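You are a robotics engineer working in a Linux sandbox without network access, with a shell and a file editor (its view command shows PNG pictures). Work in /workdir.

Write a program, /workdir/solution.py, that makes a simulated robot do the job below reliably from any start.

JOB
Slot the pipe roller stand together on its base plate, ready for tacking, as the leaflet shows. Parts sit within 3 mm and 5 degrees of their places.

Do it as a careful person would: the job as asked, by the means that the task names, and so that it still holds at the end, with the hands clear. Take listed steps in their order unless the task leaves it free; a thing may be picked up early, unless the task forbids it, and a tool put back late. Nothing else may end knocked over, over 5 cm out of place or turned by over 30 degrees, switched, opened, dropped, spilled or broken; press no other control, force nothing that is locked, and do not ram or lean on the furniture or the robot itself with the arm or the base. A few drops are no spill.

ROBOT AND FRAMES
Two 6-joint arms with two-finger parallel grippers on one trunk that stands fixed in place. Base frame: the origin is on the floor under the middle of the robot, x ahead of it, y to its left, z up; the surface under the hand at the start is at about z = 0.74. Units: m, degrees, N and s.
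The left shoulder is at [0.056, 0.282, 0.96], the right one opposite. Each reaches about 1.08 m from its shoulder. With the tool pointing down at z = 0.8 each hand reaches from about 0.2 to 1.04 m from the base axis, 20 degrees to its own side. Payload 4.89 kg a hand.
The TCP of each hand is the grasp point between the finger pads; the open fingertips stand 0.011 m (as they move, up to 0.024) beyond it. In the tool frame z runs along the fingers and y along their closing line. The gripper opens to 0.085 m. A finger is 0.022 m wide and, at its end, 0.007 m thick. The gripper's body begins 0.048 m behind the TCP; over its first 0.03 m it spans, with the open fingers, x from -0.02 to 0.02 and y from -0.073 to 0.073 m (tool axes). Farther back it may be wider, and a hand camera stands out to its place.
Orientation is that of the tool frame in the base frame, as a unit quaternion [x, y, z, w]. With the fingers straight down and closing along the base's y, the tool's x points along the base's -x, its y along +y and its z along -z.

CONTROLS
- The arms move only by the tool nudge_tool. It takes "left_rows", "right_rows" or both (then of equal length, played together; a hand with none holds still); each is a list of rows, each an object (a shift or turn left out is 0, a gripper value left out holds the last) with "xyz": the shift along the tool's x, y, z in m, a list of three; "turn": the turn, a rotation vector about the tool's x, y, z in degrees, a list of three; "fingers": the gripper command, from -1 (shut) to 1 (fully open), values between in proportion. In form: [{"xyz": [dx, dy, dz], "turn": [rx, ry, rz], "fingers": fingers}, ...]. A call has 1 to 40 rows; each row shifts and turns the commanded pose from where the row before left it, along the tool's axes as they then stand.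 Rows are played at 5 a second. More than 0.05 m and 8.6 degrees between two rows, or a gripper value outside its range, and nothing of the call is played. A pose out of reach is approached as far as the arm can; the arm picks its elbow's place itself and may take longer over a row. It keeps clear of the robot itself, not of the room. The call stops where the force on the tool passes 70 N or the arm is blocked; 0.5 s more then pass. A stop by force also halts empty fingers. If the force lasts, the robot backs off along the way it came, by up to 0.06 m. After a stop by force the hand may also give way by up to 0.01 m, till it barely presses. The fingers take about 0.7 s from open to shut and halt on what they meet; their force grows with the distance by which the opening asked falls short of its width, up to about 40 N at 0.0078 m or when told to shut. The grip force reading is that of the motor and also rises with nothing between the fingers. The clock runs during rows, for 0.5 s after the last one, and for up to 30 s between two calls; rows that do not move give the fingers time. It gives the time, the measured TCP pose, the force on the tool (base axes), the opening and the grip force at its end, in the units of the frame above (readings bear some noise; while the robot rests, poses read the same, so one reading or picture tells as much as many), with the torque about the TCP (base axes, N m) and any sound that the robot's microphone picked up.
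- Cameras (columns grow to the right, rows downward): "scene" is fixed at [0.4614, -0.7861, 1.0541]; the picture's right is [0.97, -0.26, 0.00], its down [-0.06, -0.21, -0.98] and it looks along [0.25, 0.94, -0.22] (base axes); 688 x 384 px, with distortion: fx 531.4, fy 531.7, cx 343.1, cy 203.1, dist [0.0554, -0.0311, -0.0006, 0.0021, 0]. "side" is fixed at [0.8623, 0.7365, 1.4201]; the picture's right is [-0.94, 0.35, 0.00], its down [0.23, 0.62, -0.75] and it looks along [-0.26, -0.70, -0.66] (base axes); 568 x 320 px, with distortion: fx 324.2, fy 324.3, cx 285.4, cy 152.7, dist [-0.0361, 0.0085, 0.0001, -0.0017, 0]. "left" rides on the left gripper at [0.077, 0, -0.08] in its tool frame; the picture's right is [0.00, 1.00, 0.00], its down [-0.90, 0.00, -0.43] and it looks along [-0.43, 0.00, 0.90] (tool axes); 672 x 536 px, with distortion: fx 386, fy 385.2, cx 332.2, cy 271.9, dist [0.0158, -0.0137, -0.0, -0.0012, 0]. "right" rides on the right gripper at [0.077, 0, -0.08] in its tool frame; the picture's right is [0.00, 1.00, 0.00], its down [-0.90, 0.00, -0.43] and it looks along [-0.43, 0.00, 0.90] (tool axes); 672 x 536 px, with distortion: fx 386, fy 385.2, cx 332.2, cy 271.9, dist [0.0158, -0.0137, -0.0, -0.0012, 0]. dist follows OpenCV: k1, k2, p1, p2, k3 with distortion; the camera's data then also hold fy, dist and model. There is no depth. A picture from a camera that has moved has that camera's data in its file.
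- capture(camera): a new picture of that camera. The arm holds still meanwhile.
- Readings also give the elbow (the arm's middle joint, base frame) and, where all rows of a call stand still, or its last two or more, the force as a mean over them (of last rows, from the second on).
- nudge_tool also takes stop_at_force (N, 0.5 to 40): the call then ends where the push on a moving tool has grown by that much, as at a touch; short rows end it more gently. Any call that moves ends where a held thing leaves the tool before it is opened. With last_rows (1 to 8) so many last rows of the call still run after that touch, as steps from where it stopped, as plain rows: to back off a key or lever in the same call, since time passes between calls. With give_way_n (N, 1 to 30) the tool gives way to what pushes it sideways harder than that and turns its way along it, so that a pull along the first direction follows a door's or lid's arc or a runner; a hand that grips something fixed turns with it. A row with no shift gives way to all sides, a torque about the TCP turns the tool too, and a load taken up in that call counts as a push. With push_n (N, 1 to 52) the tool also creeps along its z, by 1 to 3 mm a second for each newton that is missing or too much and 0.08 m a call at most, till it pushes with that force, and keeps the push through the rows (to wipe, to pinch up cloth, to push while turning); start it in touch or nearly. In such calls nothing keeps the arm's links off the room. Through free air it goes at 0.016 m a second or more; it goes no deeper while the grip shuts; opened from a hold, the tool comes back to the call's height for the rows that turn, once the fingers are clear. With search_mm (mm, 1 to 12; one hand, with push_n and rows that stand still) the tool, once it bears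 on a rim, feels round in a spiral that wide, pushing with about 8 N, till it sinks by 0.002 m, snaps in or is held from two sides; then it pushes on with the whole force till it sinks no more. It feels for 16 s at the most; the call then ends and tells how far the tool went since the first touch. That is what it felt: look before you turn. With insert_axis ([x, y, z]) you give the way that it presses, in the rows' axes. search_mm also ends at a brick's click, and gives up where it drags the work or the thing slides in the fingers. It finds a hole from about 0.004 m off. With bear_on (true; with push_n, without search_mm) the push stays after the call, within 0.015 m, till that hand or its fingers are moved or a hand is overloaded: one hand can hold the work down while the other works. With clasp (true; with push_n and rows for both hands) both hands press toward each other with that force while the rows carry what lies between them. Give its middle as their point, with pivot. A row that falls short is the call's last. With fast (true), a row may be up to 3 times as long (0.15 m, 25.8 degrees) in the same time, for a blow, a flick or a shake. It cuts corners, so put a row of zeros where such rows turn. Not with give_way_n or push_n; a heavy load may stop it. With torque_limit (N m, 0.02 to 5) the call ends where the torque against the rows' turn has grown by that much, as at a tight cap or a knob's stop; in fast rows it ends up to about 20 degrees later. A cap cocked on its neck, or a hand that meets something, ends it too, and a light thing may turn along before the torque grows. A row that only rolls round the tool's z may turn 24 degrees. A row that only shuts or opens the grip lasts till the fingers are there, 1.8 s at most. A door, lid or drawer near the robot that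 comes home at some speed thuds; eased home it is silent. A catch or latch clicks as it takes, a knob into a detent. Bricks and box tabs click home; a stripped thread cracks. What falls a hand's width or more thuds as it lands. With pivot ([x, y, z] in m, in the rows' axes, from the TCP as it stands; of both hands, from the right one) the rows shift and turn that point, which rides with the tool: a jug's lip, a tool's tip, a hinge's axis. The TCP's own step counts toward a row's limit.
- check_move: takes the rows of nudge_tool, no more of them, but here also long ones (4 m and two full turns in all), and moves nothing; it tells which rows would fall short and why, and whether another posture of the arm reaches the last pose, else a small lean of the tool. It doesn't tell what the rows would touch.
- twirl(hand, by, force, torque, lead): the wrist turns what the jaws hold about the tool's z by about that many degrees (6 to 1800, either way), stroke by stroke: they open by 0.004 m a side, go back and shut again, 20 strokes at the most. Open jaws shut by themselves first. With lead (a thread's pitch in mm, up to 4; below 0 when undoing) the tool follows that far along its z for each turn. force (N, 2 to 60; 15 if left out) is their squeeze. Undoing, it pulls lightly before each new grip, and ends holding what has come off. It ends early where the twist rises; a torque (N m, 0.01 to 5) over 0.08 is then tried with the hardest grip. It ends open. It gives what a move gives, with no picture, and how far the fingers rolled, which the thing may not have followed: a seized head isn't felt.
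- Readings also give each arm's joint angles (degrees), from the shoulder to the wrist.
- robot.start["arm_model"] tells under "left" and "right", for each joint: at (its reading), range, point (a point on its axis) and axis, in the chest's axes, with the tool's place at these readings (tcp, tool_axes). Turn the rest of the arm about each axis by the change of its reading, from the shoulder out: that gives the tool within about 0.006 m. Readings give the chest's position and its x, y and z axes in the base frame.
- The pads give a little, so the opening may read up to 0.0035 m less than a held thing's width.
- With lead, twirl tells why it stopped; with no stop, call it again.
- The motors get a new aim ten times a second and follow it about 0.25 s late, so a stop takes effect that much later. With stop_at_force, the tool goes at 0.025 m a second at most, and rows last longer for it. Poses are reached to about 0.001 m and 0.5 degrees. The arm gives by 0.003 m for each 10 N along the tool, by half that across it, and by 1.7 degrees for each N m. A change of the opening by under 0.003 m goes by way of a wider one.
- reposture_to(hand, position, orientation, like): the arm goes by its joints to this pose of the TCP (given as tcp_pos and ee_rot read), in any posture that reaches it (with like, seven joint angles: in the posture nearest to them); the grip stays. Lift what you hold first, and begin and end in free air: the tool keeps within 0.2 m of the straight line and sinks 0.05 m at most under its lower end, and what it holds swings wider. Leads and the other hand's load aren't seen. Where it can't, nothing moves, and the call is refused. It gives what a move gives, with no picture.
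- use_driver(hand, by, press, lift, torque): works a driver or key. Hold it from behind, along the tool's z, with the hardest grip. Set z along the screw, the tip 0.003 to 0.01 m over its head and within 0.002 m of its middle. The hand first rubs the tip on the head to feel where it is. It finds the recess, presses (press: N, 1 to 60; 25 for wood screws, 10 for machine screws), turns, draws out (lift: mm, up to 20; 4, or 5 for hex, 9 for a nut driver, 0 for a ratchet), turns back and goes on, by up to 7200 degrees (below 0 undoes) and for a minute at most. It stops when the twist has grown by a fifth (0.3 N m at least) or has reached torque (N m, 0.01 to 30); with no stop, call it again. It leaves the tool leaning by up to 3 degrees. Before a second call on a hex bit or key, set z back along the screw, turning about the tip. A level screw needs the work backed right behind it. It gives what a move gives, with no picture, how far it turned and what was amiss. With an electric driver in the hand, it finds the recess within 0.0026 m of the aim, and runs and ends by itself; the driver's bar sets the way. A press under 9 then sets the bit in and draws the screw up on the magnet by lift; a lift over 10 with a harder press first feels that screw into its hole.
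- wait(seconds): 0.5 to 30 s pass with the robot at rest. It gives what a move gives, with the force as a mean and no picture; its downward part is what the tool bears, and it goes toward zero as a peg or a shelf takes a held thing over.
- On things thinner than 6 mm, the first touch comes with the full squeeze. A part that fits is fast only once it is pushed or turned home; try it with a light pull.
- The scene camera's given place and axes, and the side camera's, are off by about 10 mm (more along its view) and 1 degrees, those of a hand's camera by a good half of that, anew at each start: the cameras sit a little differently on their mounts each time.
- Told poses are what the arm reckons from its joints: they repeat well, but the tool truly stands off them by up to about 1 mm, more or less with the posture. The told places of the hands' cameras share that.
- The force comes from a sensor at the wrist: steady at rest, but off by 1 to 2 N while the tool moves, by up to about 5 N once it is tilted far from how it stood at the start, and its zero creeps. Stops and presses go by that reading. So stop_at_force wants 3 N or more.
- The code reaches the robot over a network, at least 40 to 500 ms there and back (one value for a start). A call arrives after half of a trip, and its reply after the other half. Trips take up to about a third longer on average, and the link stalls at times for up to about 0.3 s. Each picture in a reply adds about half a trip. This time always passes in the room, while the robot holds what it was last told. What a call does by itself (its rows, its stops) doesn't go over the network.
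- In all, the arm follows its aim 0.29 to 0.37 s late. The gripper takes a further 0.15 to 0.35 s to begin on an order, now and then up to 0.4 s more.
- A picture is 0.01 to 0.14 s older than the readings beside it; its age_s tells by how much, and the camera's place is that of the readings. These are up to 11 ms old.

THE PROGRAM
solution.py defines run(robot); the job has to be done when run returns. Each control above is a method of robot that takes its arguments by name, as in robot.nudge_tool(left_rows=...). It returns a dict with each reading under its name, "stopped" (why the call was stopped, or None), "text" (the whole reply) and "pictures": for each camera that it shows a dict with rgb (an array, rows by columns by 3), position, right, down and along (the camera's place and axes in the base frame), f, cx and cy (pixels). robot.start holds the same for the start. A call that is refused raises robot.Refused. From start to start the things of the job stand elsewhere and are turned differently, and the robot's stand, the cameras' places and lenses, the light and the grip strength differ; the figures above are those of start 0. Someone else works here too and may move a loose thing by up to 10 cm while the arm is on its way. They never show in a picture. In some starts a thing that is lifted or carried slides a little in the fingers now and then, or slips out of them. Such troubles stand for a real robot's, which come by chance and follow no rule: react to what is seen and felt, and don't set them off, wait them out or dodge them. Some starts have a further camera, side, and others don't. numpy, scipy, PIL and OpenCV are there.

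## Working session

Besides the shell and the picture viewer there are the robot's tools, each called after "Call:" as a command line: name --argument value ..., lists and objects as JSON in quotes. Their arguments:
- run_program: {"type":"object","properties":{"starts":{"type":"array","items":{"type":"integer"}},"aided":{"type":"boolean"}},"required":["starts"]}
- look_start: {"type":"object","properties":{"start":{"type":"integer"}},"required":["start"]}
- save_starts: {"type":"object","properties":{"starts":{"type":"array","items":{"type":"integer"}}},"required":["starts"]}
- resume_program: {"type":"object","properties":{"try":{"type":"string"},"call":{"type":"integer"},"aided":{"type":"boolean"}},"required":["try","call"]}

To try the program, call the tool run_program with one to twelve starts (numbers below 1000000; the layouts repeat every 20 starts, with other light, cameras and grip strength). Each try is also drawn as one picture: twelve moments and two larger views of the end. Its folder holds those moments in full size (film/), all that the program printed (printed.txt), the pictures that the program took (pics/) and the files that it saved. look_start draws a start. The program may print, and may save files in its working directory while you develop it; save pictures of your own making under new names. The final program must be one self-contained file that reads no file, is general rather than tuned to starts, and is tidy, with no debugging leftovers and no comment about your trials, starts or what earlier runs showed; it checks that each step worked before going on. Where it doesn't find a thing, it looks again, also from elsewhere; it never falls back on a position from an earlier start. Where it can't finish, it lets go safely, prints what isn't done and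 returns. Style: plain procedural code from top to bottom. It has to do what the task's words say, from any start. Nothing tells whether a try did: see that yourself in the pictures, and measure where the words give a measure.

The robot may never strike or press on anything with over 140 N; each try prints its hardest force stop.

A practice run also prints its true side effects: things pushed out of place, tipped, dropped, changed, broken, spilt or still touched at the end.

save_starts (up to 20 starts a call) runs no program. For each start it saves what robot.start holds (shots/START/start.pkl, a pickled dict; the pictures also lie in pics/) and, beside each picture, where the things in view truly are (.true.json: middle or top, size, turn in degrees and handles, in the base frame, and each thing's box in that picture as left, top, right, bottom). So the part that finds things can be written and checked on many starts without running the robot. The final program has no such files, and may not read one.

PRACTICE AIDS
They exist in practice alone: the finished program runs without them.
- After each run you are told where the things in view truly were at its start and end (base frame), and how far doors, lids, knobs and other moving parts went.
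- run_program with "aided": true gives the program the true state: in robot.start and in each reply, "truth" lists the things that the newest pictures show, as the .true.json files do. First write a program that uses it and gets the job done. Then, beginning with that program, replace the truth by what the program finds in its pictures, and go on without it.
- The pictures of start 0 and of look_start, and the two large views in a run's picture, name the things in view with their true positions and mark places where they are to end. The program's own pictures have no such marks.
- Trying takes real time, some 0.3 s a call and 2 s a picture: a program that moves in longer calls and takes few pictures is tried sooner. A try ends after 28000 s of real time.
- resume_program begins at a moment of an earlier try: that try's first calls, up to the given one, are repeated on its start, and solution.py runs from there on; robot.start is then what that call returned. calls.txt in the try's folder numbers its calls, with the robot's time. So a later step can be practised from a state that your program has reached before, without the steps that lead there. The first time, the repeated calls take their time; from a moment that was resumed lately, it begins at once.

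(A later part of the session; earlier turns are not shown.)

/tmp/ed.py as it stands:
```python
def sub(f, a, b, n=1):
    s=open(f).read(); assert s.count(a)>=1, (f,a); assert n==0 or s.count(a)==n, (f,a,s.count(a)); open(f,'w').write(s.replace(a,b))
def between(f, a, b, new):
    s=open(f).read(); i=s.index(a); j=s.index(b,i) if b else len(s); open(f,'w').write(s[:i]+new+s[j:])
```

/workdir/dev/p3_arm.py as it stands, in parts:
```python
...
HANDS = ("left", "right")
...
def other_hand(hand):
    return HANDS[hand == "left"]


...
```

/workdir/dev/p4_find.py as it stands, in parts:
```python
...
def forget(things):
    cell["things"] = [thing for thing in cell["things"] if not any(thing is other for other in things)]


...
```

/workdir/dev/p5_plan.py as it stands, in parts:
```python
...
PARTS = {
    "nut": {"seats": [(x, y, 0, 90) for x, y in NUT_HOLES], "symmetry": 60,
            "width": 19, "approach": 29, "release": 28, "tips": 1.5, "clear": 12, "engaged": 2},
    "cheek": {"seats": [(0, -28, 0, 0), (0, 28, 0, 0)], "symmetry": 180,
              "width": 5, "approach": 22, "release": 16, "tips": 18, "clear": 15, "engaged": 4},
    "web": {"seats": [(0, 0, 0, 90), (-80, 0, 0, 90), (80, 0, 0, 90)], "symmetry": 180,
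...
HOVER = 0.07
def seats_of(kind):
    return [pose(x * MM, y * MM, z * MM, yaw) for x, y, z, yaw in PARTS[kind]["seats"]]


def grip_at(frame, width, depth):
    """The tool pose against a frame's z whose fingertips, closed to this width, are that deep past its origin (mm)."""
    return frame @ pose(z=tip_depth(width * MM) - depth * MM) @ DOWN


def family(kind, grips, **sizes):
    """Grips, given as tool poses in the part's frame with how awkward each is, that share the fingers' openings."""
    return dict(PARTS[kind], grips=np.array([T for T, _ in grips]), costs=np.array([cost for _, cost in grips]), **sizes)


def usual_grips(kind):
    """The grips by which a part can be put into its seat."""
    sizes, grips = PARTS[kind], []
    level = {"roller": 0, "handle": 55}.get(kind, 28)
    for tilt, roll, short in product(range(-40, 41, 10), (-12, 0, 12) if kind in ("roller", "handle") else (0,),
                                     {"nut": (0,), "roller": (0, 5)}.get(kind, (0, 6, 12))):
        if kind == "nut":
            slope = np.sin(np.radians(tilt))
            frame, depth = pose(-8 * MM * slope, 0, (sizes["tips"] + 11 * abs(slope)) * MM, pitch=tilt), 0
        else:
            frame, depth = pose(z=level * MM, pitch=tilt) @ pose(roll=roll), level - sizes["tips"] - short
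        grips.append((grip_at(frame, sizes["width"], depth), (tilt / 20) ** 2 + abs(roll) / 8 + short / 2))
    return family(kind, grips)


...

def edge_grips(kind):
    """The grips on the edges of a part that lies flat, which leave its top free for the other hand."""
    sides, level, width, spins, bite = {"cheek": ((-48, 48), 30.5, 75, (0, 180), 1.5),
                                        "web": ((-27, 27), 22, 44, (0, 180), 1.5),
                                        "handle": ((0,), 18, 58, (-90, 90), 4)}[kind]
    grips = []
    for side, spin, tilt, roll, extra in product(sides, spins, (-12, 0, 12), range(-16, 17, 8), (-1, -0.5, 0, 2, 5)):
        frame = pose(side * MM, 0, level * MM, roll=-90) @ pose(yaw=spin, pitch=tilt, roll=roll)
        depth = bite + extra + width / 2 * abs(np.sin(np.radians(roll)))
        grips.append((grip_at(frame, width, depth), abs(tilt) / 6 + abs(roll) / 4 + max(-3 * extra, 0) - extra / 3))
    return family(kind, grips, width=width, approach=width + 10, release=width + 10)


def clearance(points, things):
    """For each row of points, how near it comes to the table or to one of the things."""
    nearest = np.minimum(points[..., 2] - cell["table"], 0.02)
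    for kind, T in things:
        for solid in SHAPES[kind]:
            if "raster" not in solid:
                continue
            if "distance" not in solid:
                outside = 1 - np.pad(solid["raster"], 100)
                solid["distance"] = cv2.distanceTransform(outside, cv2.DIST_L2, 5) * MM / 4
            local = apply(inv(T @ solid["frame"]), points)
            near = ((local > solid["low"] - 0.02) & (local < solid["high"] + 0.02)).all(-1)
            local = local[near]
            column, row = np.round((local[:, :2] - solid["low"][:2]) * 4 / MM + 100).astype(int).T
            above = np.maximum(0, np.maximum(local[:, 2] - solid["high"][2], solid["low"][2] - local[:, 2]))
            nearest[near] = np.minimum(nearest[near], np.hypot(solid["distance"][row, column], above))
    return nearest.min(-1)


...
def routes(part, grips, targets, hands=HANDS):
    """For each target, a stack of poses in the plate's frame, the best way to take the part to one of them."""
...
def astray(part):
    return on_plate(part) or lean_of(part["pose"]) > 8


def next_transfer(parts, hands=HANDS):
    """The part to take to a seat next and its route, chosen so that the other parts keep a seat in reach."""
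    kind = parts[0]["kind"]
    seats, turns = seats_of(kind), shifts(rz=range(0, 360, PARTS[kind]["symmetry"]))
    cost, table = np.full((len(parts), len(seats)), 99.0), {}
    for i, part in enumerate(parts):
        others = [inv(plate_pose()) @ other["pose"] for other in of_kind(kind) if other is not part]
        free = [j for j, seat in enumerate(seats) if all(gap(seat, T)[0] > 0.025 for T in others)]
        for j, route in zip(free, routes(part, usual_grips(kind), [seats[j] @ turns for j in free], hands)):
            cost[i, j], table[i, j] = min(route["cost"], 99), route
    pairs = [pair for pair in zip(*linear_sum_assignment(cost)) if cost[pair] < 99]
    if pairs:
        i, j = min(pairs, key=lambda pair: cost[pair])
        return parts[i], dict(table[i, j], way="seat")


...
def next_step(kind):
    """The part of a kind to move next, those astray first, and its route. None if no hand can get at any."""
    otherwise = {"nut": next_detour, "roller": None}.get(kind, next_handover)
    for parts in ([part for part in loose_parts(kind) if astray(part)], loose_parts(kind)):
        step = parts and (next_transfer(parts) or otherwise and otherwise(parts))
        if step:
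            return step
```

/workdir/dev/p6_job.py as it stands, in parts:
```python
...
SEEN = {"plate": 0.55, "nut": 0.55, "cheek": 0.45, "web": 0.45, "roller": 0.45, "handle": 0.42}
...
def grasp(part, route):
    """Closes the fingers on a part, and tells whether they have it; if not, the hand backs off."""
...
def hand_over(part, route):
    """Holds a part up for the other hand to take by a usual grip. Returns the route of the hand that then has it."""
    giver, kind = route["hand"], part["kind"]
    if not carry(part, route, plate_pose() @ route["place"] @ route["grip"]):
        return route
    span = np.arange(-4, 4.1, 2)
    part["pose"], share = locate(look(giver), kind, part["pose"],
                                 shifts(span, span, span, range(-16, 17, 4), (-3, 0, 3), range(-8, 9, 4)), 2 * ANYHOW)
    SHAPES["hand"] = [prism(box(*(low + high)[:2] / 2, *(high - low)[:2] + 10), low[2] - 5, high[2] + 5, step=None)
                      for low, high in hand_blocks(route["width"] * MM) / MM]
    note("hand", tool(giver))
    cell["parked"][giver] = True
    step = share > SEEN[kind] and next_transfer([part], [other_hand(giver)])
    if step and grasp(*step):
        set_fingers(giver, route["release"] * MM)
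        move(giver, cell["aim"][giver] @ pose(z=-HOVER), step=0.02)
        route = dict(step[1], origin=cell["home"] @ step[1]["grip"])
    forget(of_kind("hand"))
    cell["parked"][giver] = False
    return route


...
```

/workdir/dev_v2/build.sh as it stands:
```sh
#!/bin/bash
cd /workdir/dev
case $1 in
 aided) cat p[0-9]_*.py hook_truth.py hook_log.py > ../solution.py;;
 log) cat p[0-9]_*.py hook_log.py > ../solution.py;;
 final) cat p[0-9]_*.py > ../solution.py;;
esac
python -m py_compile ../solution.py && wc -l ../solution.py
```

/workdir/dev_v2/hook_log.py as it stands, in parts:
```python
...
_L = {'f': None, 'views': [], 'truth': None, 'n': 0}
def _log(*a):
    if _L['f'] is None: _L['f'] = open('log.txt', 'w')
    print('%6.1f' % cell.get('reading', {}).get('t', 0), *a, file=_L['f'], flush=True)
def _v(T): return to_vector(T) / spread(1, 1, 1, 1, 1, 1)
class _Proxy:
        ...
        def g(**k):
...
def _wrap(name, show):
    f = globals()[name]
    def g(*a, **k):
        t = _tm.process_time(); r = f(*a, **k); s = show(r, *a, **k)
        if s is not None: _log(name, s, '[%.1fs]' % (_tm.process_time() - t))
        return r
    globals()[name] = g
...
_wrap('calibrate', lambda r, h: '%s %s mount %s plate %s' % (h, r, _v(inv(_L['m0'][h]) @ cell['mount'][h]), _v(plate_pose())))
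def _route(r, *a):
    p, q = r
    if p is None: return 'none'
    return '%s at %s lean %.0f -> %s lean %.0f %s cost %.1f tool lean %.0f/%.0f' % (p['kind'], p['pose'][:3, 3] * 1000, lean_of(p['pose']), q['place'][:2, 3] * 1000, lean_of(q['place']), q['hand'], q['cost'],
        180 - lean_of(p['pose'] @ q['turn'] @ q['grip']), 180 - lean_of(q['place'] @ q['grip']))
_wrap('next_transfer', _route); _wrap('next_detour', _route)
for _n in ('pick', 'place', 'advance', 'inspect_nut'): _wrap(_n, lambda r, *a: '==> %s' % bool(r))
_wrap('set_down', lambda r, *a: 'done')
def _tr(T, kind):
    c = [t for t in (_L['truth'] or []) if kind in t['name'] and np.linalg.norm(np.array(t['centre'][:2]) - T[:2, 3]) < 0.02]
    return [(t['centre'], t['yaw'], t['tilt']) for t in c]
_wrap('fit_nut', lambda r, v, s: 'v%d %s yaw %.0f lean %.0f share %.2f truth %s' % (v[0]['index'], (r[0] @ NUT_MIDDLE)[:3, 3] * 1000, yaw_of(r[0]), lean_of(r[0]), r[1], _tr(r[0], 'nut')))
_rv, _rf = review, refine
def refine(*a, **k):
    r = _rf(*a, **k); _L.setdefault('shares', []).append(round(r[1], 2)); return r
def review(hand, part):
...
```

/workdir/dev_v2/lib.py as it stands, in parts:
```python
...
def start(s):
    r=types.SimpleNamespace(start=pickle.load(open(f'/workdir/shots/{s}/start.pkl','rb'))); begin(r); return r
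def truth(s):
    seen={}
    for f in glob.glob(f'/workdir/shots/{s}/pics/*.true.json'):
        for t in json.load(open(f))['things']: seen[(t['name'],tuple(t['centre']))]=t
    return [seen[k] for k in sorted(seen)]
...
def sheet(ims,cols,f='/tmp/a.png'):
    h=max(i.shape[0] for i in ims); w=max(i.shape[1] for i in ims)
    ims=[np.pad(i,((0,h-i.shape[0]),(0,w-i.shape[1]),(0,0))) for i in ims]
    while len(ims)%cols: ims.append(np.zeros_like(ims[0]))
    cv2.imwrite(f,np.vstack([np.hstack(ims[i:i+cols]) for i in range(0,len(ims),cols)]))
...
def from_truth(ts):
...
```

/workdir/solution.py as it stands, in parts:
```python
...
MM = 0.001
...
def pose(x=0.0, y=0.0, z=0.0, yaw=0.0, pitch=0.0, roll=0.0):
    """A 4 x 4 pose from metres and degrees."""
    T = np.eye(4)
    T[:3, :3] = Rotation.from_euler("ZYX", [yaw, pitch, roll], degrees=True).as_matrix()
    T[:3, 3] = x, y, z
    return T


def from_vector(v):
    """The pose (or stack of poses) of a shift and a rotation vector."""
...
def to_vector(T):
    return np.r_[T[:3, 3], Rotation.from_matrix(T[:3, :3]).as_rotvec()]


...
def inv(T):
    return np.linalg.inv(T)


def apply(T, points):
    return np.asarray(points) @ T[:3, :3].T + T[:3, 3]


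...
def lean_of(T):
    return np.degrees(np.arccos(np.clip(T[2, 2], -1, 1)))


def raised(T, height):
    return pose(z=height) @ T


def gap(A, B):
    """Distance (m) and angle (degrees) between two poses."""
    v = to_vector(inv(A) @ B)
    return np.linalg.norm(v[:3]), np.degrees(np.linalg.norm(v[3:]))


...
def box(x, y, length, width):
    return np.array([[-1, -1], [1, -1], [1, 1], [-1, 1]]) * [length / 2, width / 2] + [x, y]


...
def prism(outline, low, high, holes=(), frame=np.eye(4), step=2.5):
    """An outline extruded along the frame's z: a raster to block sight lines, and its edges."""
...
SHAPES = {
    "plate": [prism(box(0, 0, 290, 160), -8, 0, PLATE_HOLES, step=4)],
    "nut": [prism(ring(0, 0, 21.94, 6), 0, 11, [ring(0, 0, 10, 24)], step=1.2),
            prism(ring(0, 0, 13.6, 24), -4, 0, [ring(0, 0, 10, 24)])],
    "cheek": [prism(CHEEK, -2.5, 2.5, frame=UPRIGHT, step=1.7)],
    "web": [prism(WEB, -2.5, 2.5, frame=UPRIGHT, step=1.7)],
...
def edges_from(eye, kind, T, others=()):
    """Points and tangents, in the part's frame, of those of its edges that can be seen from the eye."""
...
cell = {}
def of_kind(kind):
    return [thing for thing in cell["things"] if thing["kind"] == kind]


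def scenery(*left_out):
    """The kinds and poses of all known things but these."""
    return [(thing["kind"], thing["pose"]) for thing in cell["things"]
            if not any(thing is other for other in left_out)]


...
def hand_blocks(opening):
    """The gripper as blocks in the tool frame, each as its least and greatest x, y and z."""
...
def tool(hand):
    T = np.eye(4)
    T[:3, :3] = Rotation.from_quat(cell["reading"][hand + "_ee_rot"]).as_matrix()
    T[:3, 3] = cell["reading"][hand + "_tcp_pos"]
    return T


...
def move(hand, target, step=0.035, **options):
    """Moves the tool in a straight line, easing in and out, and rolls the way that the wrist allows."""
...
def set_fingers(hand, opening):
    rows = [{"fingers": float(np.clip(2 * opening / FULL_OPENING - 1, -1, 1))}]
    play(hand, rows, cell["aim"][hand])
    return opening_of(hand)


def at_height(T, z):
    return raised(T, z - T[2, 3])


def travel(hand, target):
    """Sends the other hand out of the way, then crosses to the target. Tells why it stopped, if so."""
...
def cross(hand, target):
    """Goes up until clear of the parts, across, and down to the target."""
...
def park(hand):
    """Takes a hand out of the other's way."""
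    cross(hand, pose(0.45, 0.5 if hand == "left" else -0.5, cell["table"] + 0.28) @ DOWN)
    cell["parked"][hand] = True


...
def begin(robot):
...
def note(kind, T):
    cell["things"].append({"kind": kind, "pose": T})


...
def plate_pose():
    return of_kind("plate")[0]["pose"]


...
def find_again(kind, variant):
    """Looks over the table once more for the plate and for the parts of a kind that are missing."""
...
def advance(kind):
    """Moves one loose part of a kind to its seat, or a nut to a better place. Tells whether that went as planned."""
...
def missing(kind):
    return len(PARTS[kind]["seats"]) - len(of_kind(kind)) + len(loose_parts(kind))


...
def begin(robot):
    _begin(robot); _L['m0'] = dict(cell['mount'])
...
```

```bash
cd /workdir/dev; python - <<'E'
exec(open('/tmp/ed.py').read())
sub('p5_plan.py','abs(roll) / 8 + short / 2))','abs(roll) / 8 + short))')
between('hook_log.py','def _route(',"_wrap('set_down'",'''def _route(r, *a):
    if not r: return 'none'
    p, q = r
    return '%s %s at %s lean %.0f -> %s lean %.0f %s cost %.1f tool lean %.0f/%.0f grip %s w%s' % (q['way'], p['kind'], p['pose'][:3, 3] * 1000, lean_of(p['pose']), q['place'][:2, 3] * 1000, lean_of(q['place']), q['hand'], q['cost'],
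        180 - lean_of(p['pose'] @ q['turn'] @ q['grip']), 180 - lean_of(q['place'] @ q['grip']), _v(q['grip']).round(), q['width'])
_wrap('next_step', _route); _wrap('next_transfer', lambda r, p, h=None: _route(r) if h else None)
for _n in ('grasp', 'pick', 'place', 'advance', 'inspect_nut'): _wrap(_n, lambda r, *a: '==> %s' % bool(r))
_wrap('hand_over', lambda r, *a: '==> %s' % r['way'])
_wrap('inspect_fallen', lambda r, k, s: '%s v%d spot %s ==> %s %s best %.2f truth %s' % (k, len(_L['views']) - 3, s * 1000, r, (_v(cell['things'][-1]['pose']), lean_of(cell['things'][-1]['pose'])) if r else '', _L.pop('best', 0),
      [(t['centre'], t['yaw'], t['tilt']) for t in (_L['truth'] or []) if k in t['name']]))
def _ff(r, views, *a):
    if len(views) == 3: _L['best'] = max([_L.get('best', 0)] + [s for _, s in r])
    else: return [((T[:3, 3] * 1000).round().tolist(), round(s, 2)) for T, s in sorted(r, key=lambda f: -f[1])[:4]]
_wrap('fit_fallen', _ff)
''')
sub('build.sh',' log) ',' drop) cat p[0-9]_*.py hook_log.py hook_drop.py > ../solution.py;;\n log) ')
E
cat > hook_drop.py <<'E'

# ================= practice harness: lets parts go on the way, to exercise the recovery
_drops = {'cheek': 1, 'web': 1, 'roller': 1, 'handle': 1}
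_pick = pick
def pick(part, route):
    kind, hand = part['kind'], route['hand']
    if not _drops.get(kind) or astray(part): return _pick(part, route)
    rng = _L.setdefault('rng', np.random.default_rng(int(abs(cell['mount']['left'][0, 3]) * 1e9)))
    _drops[kind] -= 1
    if not grasp(part, route): return False
    if rng.random() < 0.35:
        move(hand, raised(cell['aim'][hand], rng.uniform(0.03, 0.07)), step=0.012)
    else:
        move(hand, raised(cell['aim'][hand], HOVER), step=0.012)
        A, B = at_height(cell['aim'][hand], cell['table'] + 0.17), at_height(plate_pose() @ route['place'] @ route['grip'], cell['table'] + 0.17)
        cross(hand, A @ from_vector(to_vector(inv(A) @ B) * rng.uniform(0, 1)))
    _log('HARNESS lets go of', kind, 'at', tool(hand)[:3, 3] * 1000)
    set_fingers(hand, (route['width'] + 8) * MM); set_fingers(hand, 0)
    part['pose'] = tool(hand) @ inv(route['grip'])
    return False
_fit_all = fit_all
def fit_all(kind):
    if kind != 'nut':
        for _ in range(missing(kind) + 5):
            if missing(kind) and not advance(kind):
                _L['sb'] = _L.get('sb', 0) + 1
                find_again(kind, _L['sb'])
        _log('FIT_ALL', kind, 'missing', missing(kind))
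    return True
E
./build.sh drop; cat > t_flat.py <<'E'
from lib import *
import sys
rng=np.random.default_rng(1)
for s in map(int,sys.argv[1:]):
    start(s); base=from_truth(truth(s)); line=f'{s}:'; t0=time.time()
    for kind in ('cheek','web','handle'):
      for rep in range(2):
        cell['things']=[dict(t) for t in base]
        for k in PARTS:
            if k==kind: break
            for p,seat in zip(of_kind(k),seats_of(k)): p['seat']=seat; p['pose']=plate_pose()@seat
        part=of_kind(kind)[0]
        while True:
            T=pose(rng.uniform(.45,.85),rng.uniform(-.45,.45),.74+(.0025 if kind!='handle' else .006),rng.uniform(0,360),0,90)
            P=apply(T,edges_from([0,0,20],kind,np.eye(4))[0])
            if clearance(P[None]+[0,0,.003],scenery(part))[0]>.0005: break
        part['pose']=T; step=next_step(kind)
        if not step or step[0] is not part: line+=f' {kind[0]}NONE{(T[:2,3]*1000).round()}'; continue
        r=step[1]; part['pose']=plate_pose()@r['place']; g=r['hand']
        SHAPES["hand"] = [prism(box(*(low + high)[:2] / 2, *(high - low)[:2] + 10), low[2] - 5, high[2] + 5, step=None) for low, high in hand_blocks(r["width"] * MM) / MM]
        note('hand',part['pose']@r['grip']); q=next_transfer([part],[other_hand(g)])
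        line+=f" {kind[0]}{r['cost']:.1f}{g[0]}>"+(f"{q[1]['cost']:.1f}/{180-lean_of(q[1]['grip']):.0f}" if q else 'NOTAKER')
    print(line,'%.0fs'%(time.time()-t0),flush=True)
E
(python t_flat.py 0 1 2 3 4 5 6 7 8 9 > /tmp/p1.txt 2>&1 &); python t_flat.py 10 11 12 13 14 15 16 17 18 19 > /tmp/p2.txt 2>&1; sleep 10; cat /tmp/p1.txt /tmp/p2.txt
```

```text
1525 ../solution.py
0: c10.2r>0.5/10 c10.2r>0.5/10 w10.4l>NOTAKER w10.2l>NOTAKER hNONE[835. 202.] hNONE[ 561. -305.] 7s
1: c10.2r>0.5/10 c10.3l>0.5/10 w10.3r>NOTAKER w10.9r>NOTAKER h9.7r>0.3/0 h9.5l>0.3/0 4s
2: c10.2l>0.8/10 c10.3l>0.6/10 w10.5r>NOTAKER w10.3r>NOTAKER h9.6l>0.4/0 h9.5r>0.2/0 4s
3: c10.4l>0.7/10 c10.4l>0.7/10 w10.2r>NOTAKER w10.4l>NOTAKER h9.6l>0.2/0 h10.0l>0.2/0 5s
4: c10.2r>0.7/10 c11.0l>0.7/10 w10.5l>NOTAKER w10.3l>NOTAKER h9.5l>0.2/0 h9.6l>0.2/0 6s
5: c10.5r>0.7/10 c10.2r>0.7/10 w10.3r>NOTAKER w10.2l>NOTAKER h11.1r>0.2/0 h9.6l>0.2/0 5s
6: c10.8r>0.7/10 c10.3r>0.7/10 w11.2r>NOTAKER w10.5r>NOTAKER h9.5r>0.2/0 h9.5r>0.2/0 4s
7: c10.2r>0.5/10 c10.4r>0.5/10 w10.2r>NOTAKER wNONE[ 610. -134.] h9.7l>0.4/0 h9.7r>0.4/0 8s
8: c10.3l>0.8/10 c10.2r>0.5/10 w10.3l>NOTAKER w10.5l>NOTAKER h9.5l>0.4/0 h9.5l>0.7/10 5s
9: c10.4l>0.5/10 c10.4r>0.5/10 w10.3r>NOTAKER w10.4r>NOTAKER h9.5r>0.6/10 h10.1r>0.6/10 6s
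10: c10.2r>0.6/10 c10.4l>0.6/10 w10.2l>NOTAKER w10.2r>NOTAKER h9.5r>0.2/0 h9.5l>0.2/0 7s
11: c10.3r>0.7/10 c10.7l>0.7/10 w10.3r>NOTAKER w10.3l>NOTAKER h9.6r>0.2/0 h9.5l>0.2/0 5s
12: c10.5r>0.7/10 c10.3l>0.7/10 w10.4r>NOTAKER w10.4l>NOTAKER h9.5r>0.2/0 h9.5l>0.5/10 5s
13: c10.4l>0.6/10 c11.0l>0.6/10 w10.2r>NOTAKER w10.3r>NOTAKER h9.7l>0.2/0 h9.6l>0.2/0 5s
14: c11.0l>0.7/10 c10.5l>0.7/10 w10.3l>NOTAKER w10.3l>NOTAKER h9.6l>0.2/0 h9.6r>0.2/0 5s
15: c10.6r>0.5/10 c10.2r>0.5/10 w10.6r>NOTAKER w10.3r>NOTAKER h9.6l>0.7/10 h11.1r>0.4/0 4s
16: c10.3l>0.6/10 c10.5l>2.5/20 wNONE[ 703. -107.] w10.6r>NOTAKER h9.5r>0.2/0 h9.7l>0.2/0 8s
17: c10.3l>0.6/10 c10.2r>0.6/10 w10.4r>NOTAKER w10.3l>NOTAKER h9.5l>0.2/0 h9.5l>0.2/0 6s
18: c10.4l>0.7/10 c10.4r>0.7/10 w10.6r>NOTAKER w10.2r>NOTAKER hNONE[581. 400.] h9.5l>0.2/0 7s
19: c10.4r>0.5/10 c10.3r>0.5/10 w10.7r>NOTAKER w10.4l>NOTAKER hNONE[ 657. -334.] h9.5l>0.4/0 5s
```

```bash
cd /workdir/dev; cat p[0-9]_*.py > ../solution.py; cat >> ../solution.py <<'E'

def run(robot):
    begin(robot)
    M = pose(0.55, 0, 0.99, 0, roll=45)
    park("right")
    G = grip_at(pose(32 * MM, 0, 22 * MM, roll=-90), 44, 1.5)
    set_fingers("left", 0.044)
    print(travel("left", M @ G), gap(tool("left"), M @ G), cell["reading"]["left_joint angles"])
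    cell["parked"]["left"] = True
    set_fingers("right", 0.022)
    for off, short in ((-25, 0), (-16, 0), (-11, 16), (-11, 8), (-11, 0), (-6, 16), (-6, 6), (0, 12), (0, 0)):
        T = M @ grip_at(pose(off * MM, 0, 28 * MM), 5, 12 - short)
        a = travel("right", T @ pose(z=-0.07))
        b = move("right", T @ pose(z=-0.04))
        c = move("right", T, step=0.004, stop_at_force=4)
        print(off, short, a, b, c, np.round(to_vector(inv(T) @ tool("right")) * 1000, 1), cell["reading"]["right_force"])
        if (off, short) in ((-11, 16), (0, 0)):
            print(cell["reading"]["text"])
            for cam in ("scene", "left", "right"): robot.capture(camera=cam)
        move("right", T @ pose(z=-0.07))
E
```

```text
(no output)
```

Call:
run_program --starts '[0]' --aided true

```text
start 0: the program ran to its end; ended at 88 s after 46 calls; force stops 0; side effects: none; picture: runs/012_start0/film.png
truly, at the start (base frame, m): slotted base plate middle [0.669, 0.126, 0.744], turned 17.0 degrees; cross web middle [0.626, 0.35, 0.775], turned -90.0 degrees; cross web middle [0.668, 0.35, 0.775], turned -90.0 degrees; cross web middle [0.71, 0.35, 0.775], turned -90.0 degrees; notched side cheek middle [0.752, 0.35, 0.787], turned -90.0 degrees; notched side cheek middle [0.794, 0.35, 0.787], turned -90.0 degrees; orange roller middle [0.77, -0.199, 0.777], turned -90.0 degrees; loop handle middle [0.655, -0.175, 0.779], turned -90.0 degrees; orange roller middle [0.77, -0.309, 0.777], turned -90.0 degrees; loop handle middle [0.655, -0.23, 0.779], turned -90.0 degrees; coppered weld nut middle [0.757, -0.073, 0.747], turned -86.0 degrees; coppered weld nut middle [0.674, -0.023, 0.747], turned -108.0 degrees; coppered weld nut middle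 [0.584, -0.056, 0.747], turned 146.0 degrees; coppered weld nut middle [0.551, -0.16, 0.747], turned -69.0 degrees
truly, at the end (base frame, m): slotted base plate middle [0.669, 0.126, 0.744], turned 17.0 degrees; cross web middle [0.626, 0.35, 0.775], turned -90.0 degrees; cross web middle [0.668, 0.35, 0.775], turned -90.0 degrees; cross web middle [0.71, 0.35, 0.775], turned -90.0 degrees; notched side cheek middle [0.752, 0.35, 0.787], turned -90.0 degrees; notched side cheek middle [0.794, 0.35, 0.787], turned -90.0 degrees; orange roller middle [0.77, -0.199, 0.777], turned -90.0 degrees; loop handle middle [0.655, -0.175, 0.779], turned -90.0 degrees; orange roller middle [0.77, -0.309, 0.777], turned -90.0 degrees; loop handle middle [0.655, -0.23, 0.779], turned -90.0 degrees; coppered weld nut middle [0.757, -0.073, 0.747], turned -86.0 degrees; coppered weld nut middle [0.674, -0.023, 0.747], turned -108.0 degrees; coppered weld nut middle [0.584, -0.056, 0.747], turned 146.0 degrees; coppered weld nut middle [0.551, -0.16, 0.747], turned -69.0 degrees
None (np.float64(0.000720074000903085), np.float64(0.25450349218038915)) [12.2, 17.2, 0.0, 102.5, 131.6, 46.4, 17.0]
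-25 0 None None None [ 0.5 -0.6  0.1 -0.5 -2.6  1.1] [0.6, -0.1, 1.2]
-16 0 None None None [ 0.5 -0.6 -0.6 -0.5 -2.6  1.1] [0.6, -0.4, 0.6]
-11 16 None None None [ 0.2 -0.1 -0.1 -3.1  1.5 -3.7] [0.6, -0.6, 0.8]
t: 36.0
left_tcp_pos: [0.5825, -0.0011, 1.0204]
left_ee_rot: [0.0, 0.925, -0.381, -0.001]
left_force: [2.7, -0.9, 1.1]
left_torque: [0.25, 0.26, -0.27]
left_gripper_width: 0.0443
left_grasp_force: 0.1
left_joint angles: [12.2, 17.2, 0.0, 102.6, 131.6, 46.4, 17.0]
left_elbow: [0.1809, 0.3858, 1.3661]
right_tcp_pos: [0.5388, -0.0398, 1.0297]
right_ee_rot: [-0.002, 0.923, 0.384, 0.0]
right_force: [0.6, -0.6, 0.8]
right_torque: [-0.06, 0.04, 0.15]
right_gripper_width: 0.022
right_grasp_force: 0.0
right_joint angles: [8.7, 8.9, 0.0, 110.9, 128.4, 45.5, 12.0]
right_elbow: [0.1241, -0.4031, 1.38]
right joints allow a turn about the tool's z of: [160.0, -180.0]
chest position: [-0.0, -0.0001, 0.9601]
chest axes: [[1.0, 0.0, 0.0], [0.0, 1.0, 0.0], [0.0, 0.0, 1.0]]
-11 8 None None None [-0.1  0.3 -0.3 -0.5 -0.8  1.8] [0.7, -0.5, 0.9]
-11 0 None None None [ 0.2  0.1 -0.8 -0.5 -0.8  1.8] [1.1, -0.4, 0.7]
-6 16 None None None [-0.5  0.5 -0.7 -0.5 -0.8  1.8] [1.1, 0.0, 0.9]
-6 6 None None None [ 0.3  0.2 -0.6 -0.5 -0.8  1.8] [0.5, -0.2, 0.8]
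0 12 None None None [-0.2  0.4 -0.7 -0.5 -0.8  1.8] [0.9, -0.7, 0.8]
0 0 None None None [ 0.   0.1 -1.3 -0.5 -0.8  1.8] [1.1, -0.4, 1.8]
t: 85.9
left_tcp_pos: [0.5825, -0.0012, 1.0204]
left_ee_rot: [0.0, 0.925, -0.381, -0.001]
left_force: [2.5, -1.3, 1.3]
left_torque: [0.31, 0.24, -0.22]
left_gripper_width: 0.0443
left_grasp_force: 0.0
left_joint angles: [12.2, 17.2, 0.0, 102.6, 131.6, 46.4, 17.0]
left_elbow: [0.181, 0.3859, 1.366]
right_tcp_pos: [0.55, -0.0292, 1.0194]
right_ee_rot: [0.001, 0.924, 0.383, 0.0]
right_force: [1.1, -0.4, 1.8]
right_torque: [-0.16, 0.08, 0.2]
right_gripper_width: 0.022
right_grasp_force: 0.1
right_joint angles: [9.7, 11.6, 0.0, 109.5, 130.8, 45.7, 13.7]
right_elbow: [0.143, -0.3989, 1.3761]
right joints allow a turn about the tool's z of: [160.0, -180.0]
chest position: [-0.0, -0.0001, 0.9601]
chest axes: [[1.0, 0.0, 0.0], [0.0, 1.0, 0.0], [0.0, 0.0, 1.0]]
```

```bash
cd /workdir/runs/012_start0/pics; ls; python - <<'E'
import cv2,glob,numpy as np,sys
sys.path.insert(0,'/workdir/dev')
from lib import sheet
fs=sorted(glob.glob('*.png'))[-6:]
print(fs); sheet([cv2.imread(f) for f in fs],3)
E
```

```text
000_left.json
000_left.png
000_right.json
000_right.png
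000_scene.json
000_scene.png
000_side.json
000_side.png
022_scene.json
022_scene.png
023_left.json
023_left.png
024_right.json
024_right.png
058_scene.json
058_scene.png
059_left.json
059_left.png
060_right.json
060_right.png
['022_scene.png', '023_left.png', '024_right.png', '058_scene.png', '059_left.png', '060_right.png']
```

View /tmp/a.png

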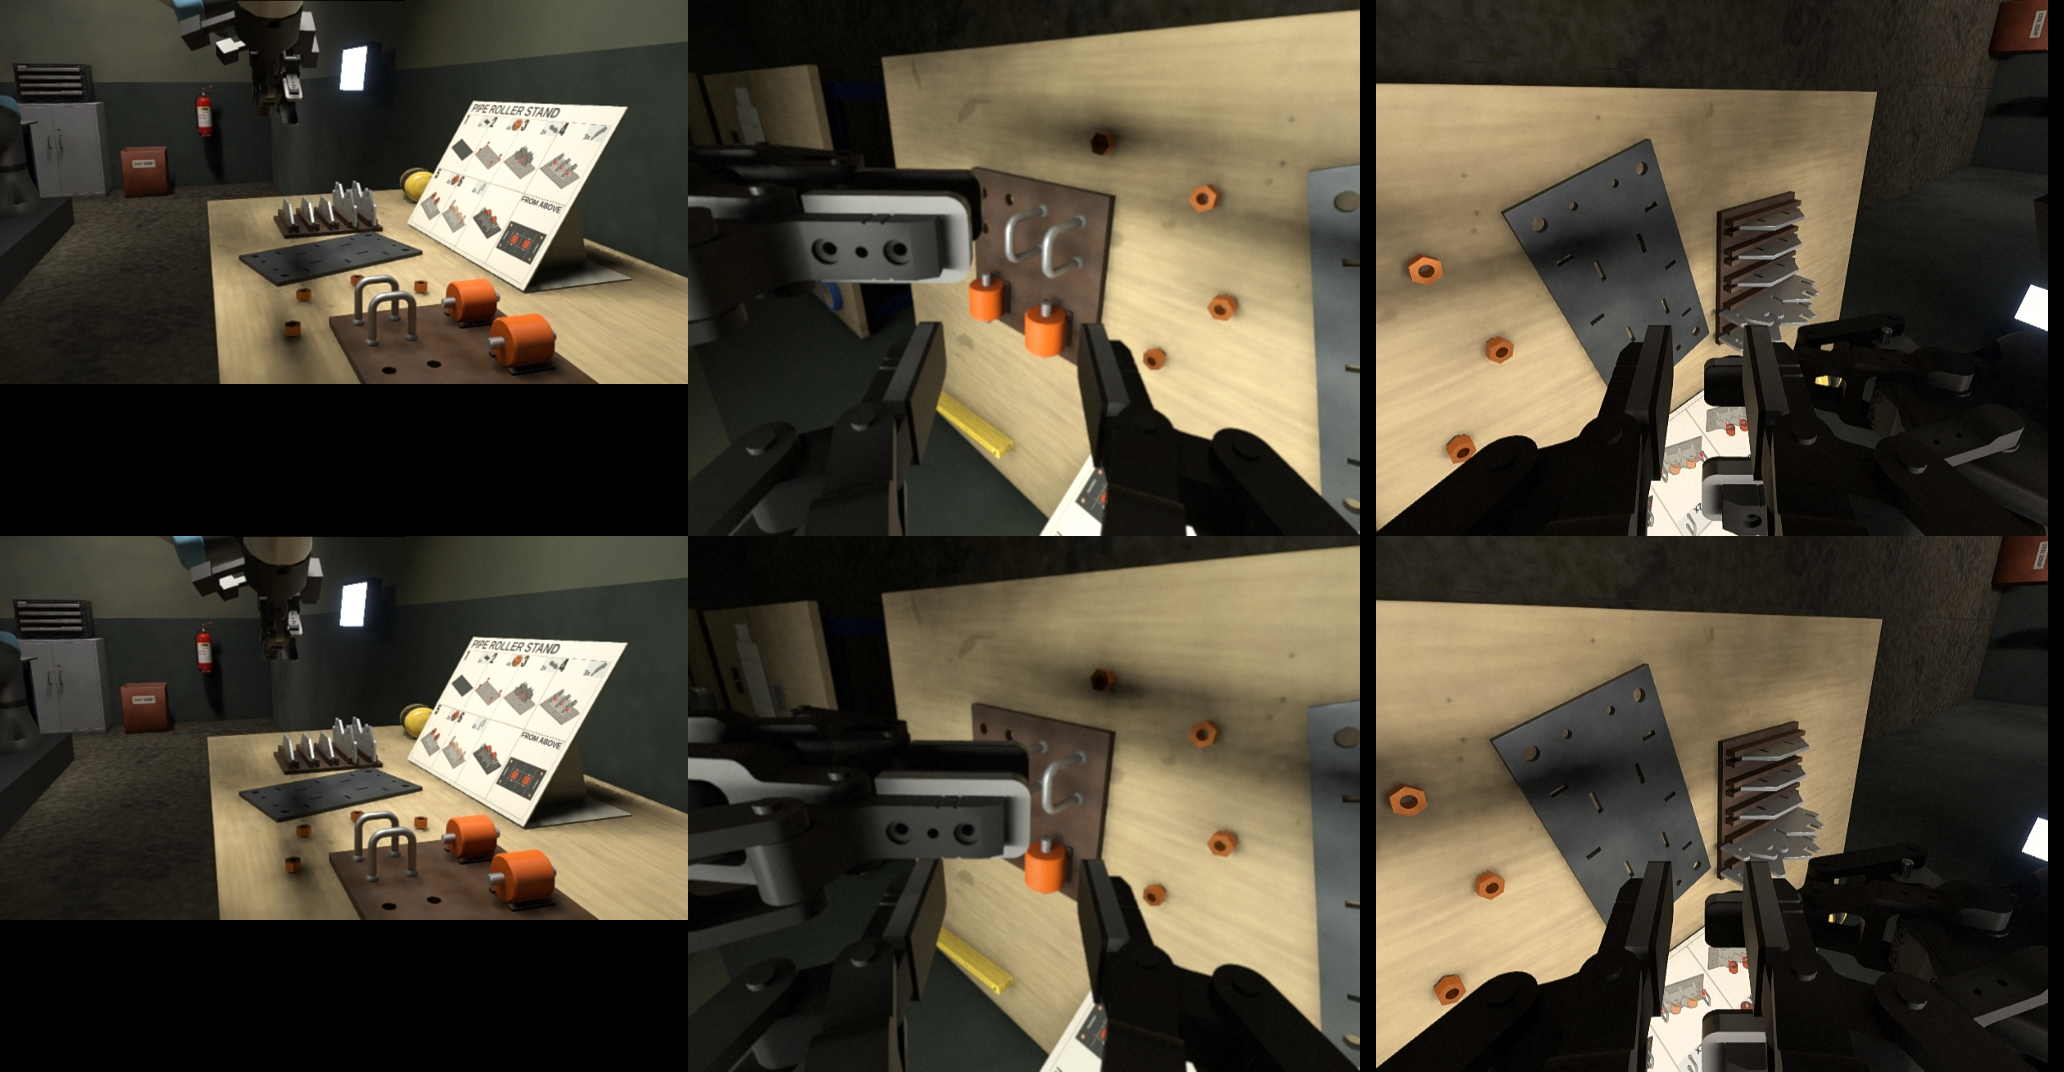

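```bash
cd /workdir/dev; python - <<'E'
exec(open('/tmp/ed.py').read())
sub('p5_plan.py','def usual_grips(kind):','def usual_grips(kind, tilts=range(-40, 41, 10)):')
sub('p5_plan.py','product(range(-40, 41, 10), (-12','product(tilts, (-12')
between('p5_plan.py','def edge_grips(','def clearance','''def edge_grips(kind):
    """The grips on a part that lies flat, across its edges or on a leg, which leave its top free for the other hand."""
    side, level, width, spin, bite = {"cheek": (48, 30.5, 75, 0, 1.5), "web": (32, 22, 44, 0, 1.5),
                                      "handle": (24, 18, 10, 90, 4)}[kind]
    grips = []
    for x, flip, roll, extra in product((-side, side), (0, 180), range(-16, 17, 8), (-1, -0.5, 0, 2, 5)):
        frame = pose(x * MM, 0, level * MM, roll=-90) @ pose(yaw=spin + flip, roll=roll)
        depth = bite + extra + width / 2 * abs(np.sin(np.radians(roll)))
        grips.append((grip_at(frame, width, depth), abs(roll) / 4 + max(-3 * extra, 0) - extra / 3))
    return family(kind, grips, width=width, approach=width + 10, release=width + 10)


''')
sub('p5_plan.py','def next_transfer(parts, hands=HANDS):','def next_transfer(parts, grips, hands=HANDS):')
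sub('p5_plan.py','routes(part, usual_grips(kind), [seats','routes(part, grips, [seats')
sub('p5_plan.py','(next_transfer(parts) or','(next_transfer(parts, usual_grips(kind)) or')
between('p6_job.py','    SHAPES["hand"] = [prism','    if step and grasp','''    cell["parked"][giver] = True
    step = share > SEEN[kind] and next_transfer([part], usual_grips(kind, (0,)), [other_hand(giver)])
''')
sub('p6_job.py','    forget(of_kind("hand"))\n','')
sub('hook_log.py','lambda r, p, h=None:','lambda r, p, g, h=None:')
between('t_flat.py','        SHAPES["hand"]','        line+=f" {kind[0]}{r','        q=next_transfer([part],usual_grips(kind,(0,)),[other_hand(g)])\n')
E
./build.sh drop; (python t_flat.py 0 1 2 3 4 5 6 7 8 9 > /tmp/p1.txt 2>&1 &); python t_flat.py 10 11 12 13 14 15 16 17 18 19 > /tmp/p2.txt 2>&1; sleep 5; cat /tmp/p1.txt /tmp/p2.txt | grep "NO"
```

```text
1520 ../solution.py
7: c10.2r>0.2/0 c10.4r>0.2/0 w10.2r>0.4/0 wNONE[ 610. -134.] h9.7l>0.4/0 h9.7r>0.4/0 4s
16: c10.3l>0.3/0 c10.5l>0.3/0 wNONE[ 703. -107.] w10.5r>0.2/0 h9.5l>0.2/0 h9.7l>0.2/0 4s
```

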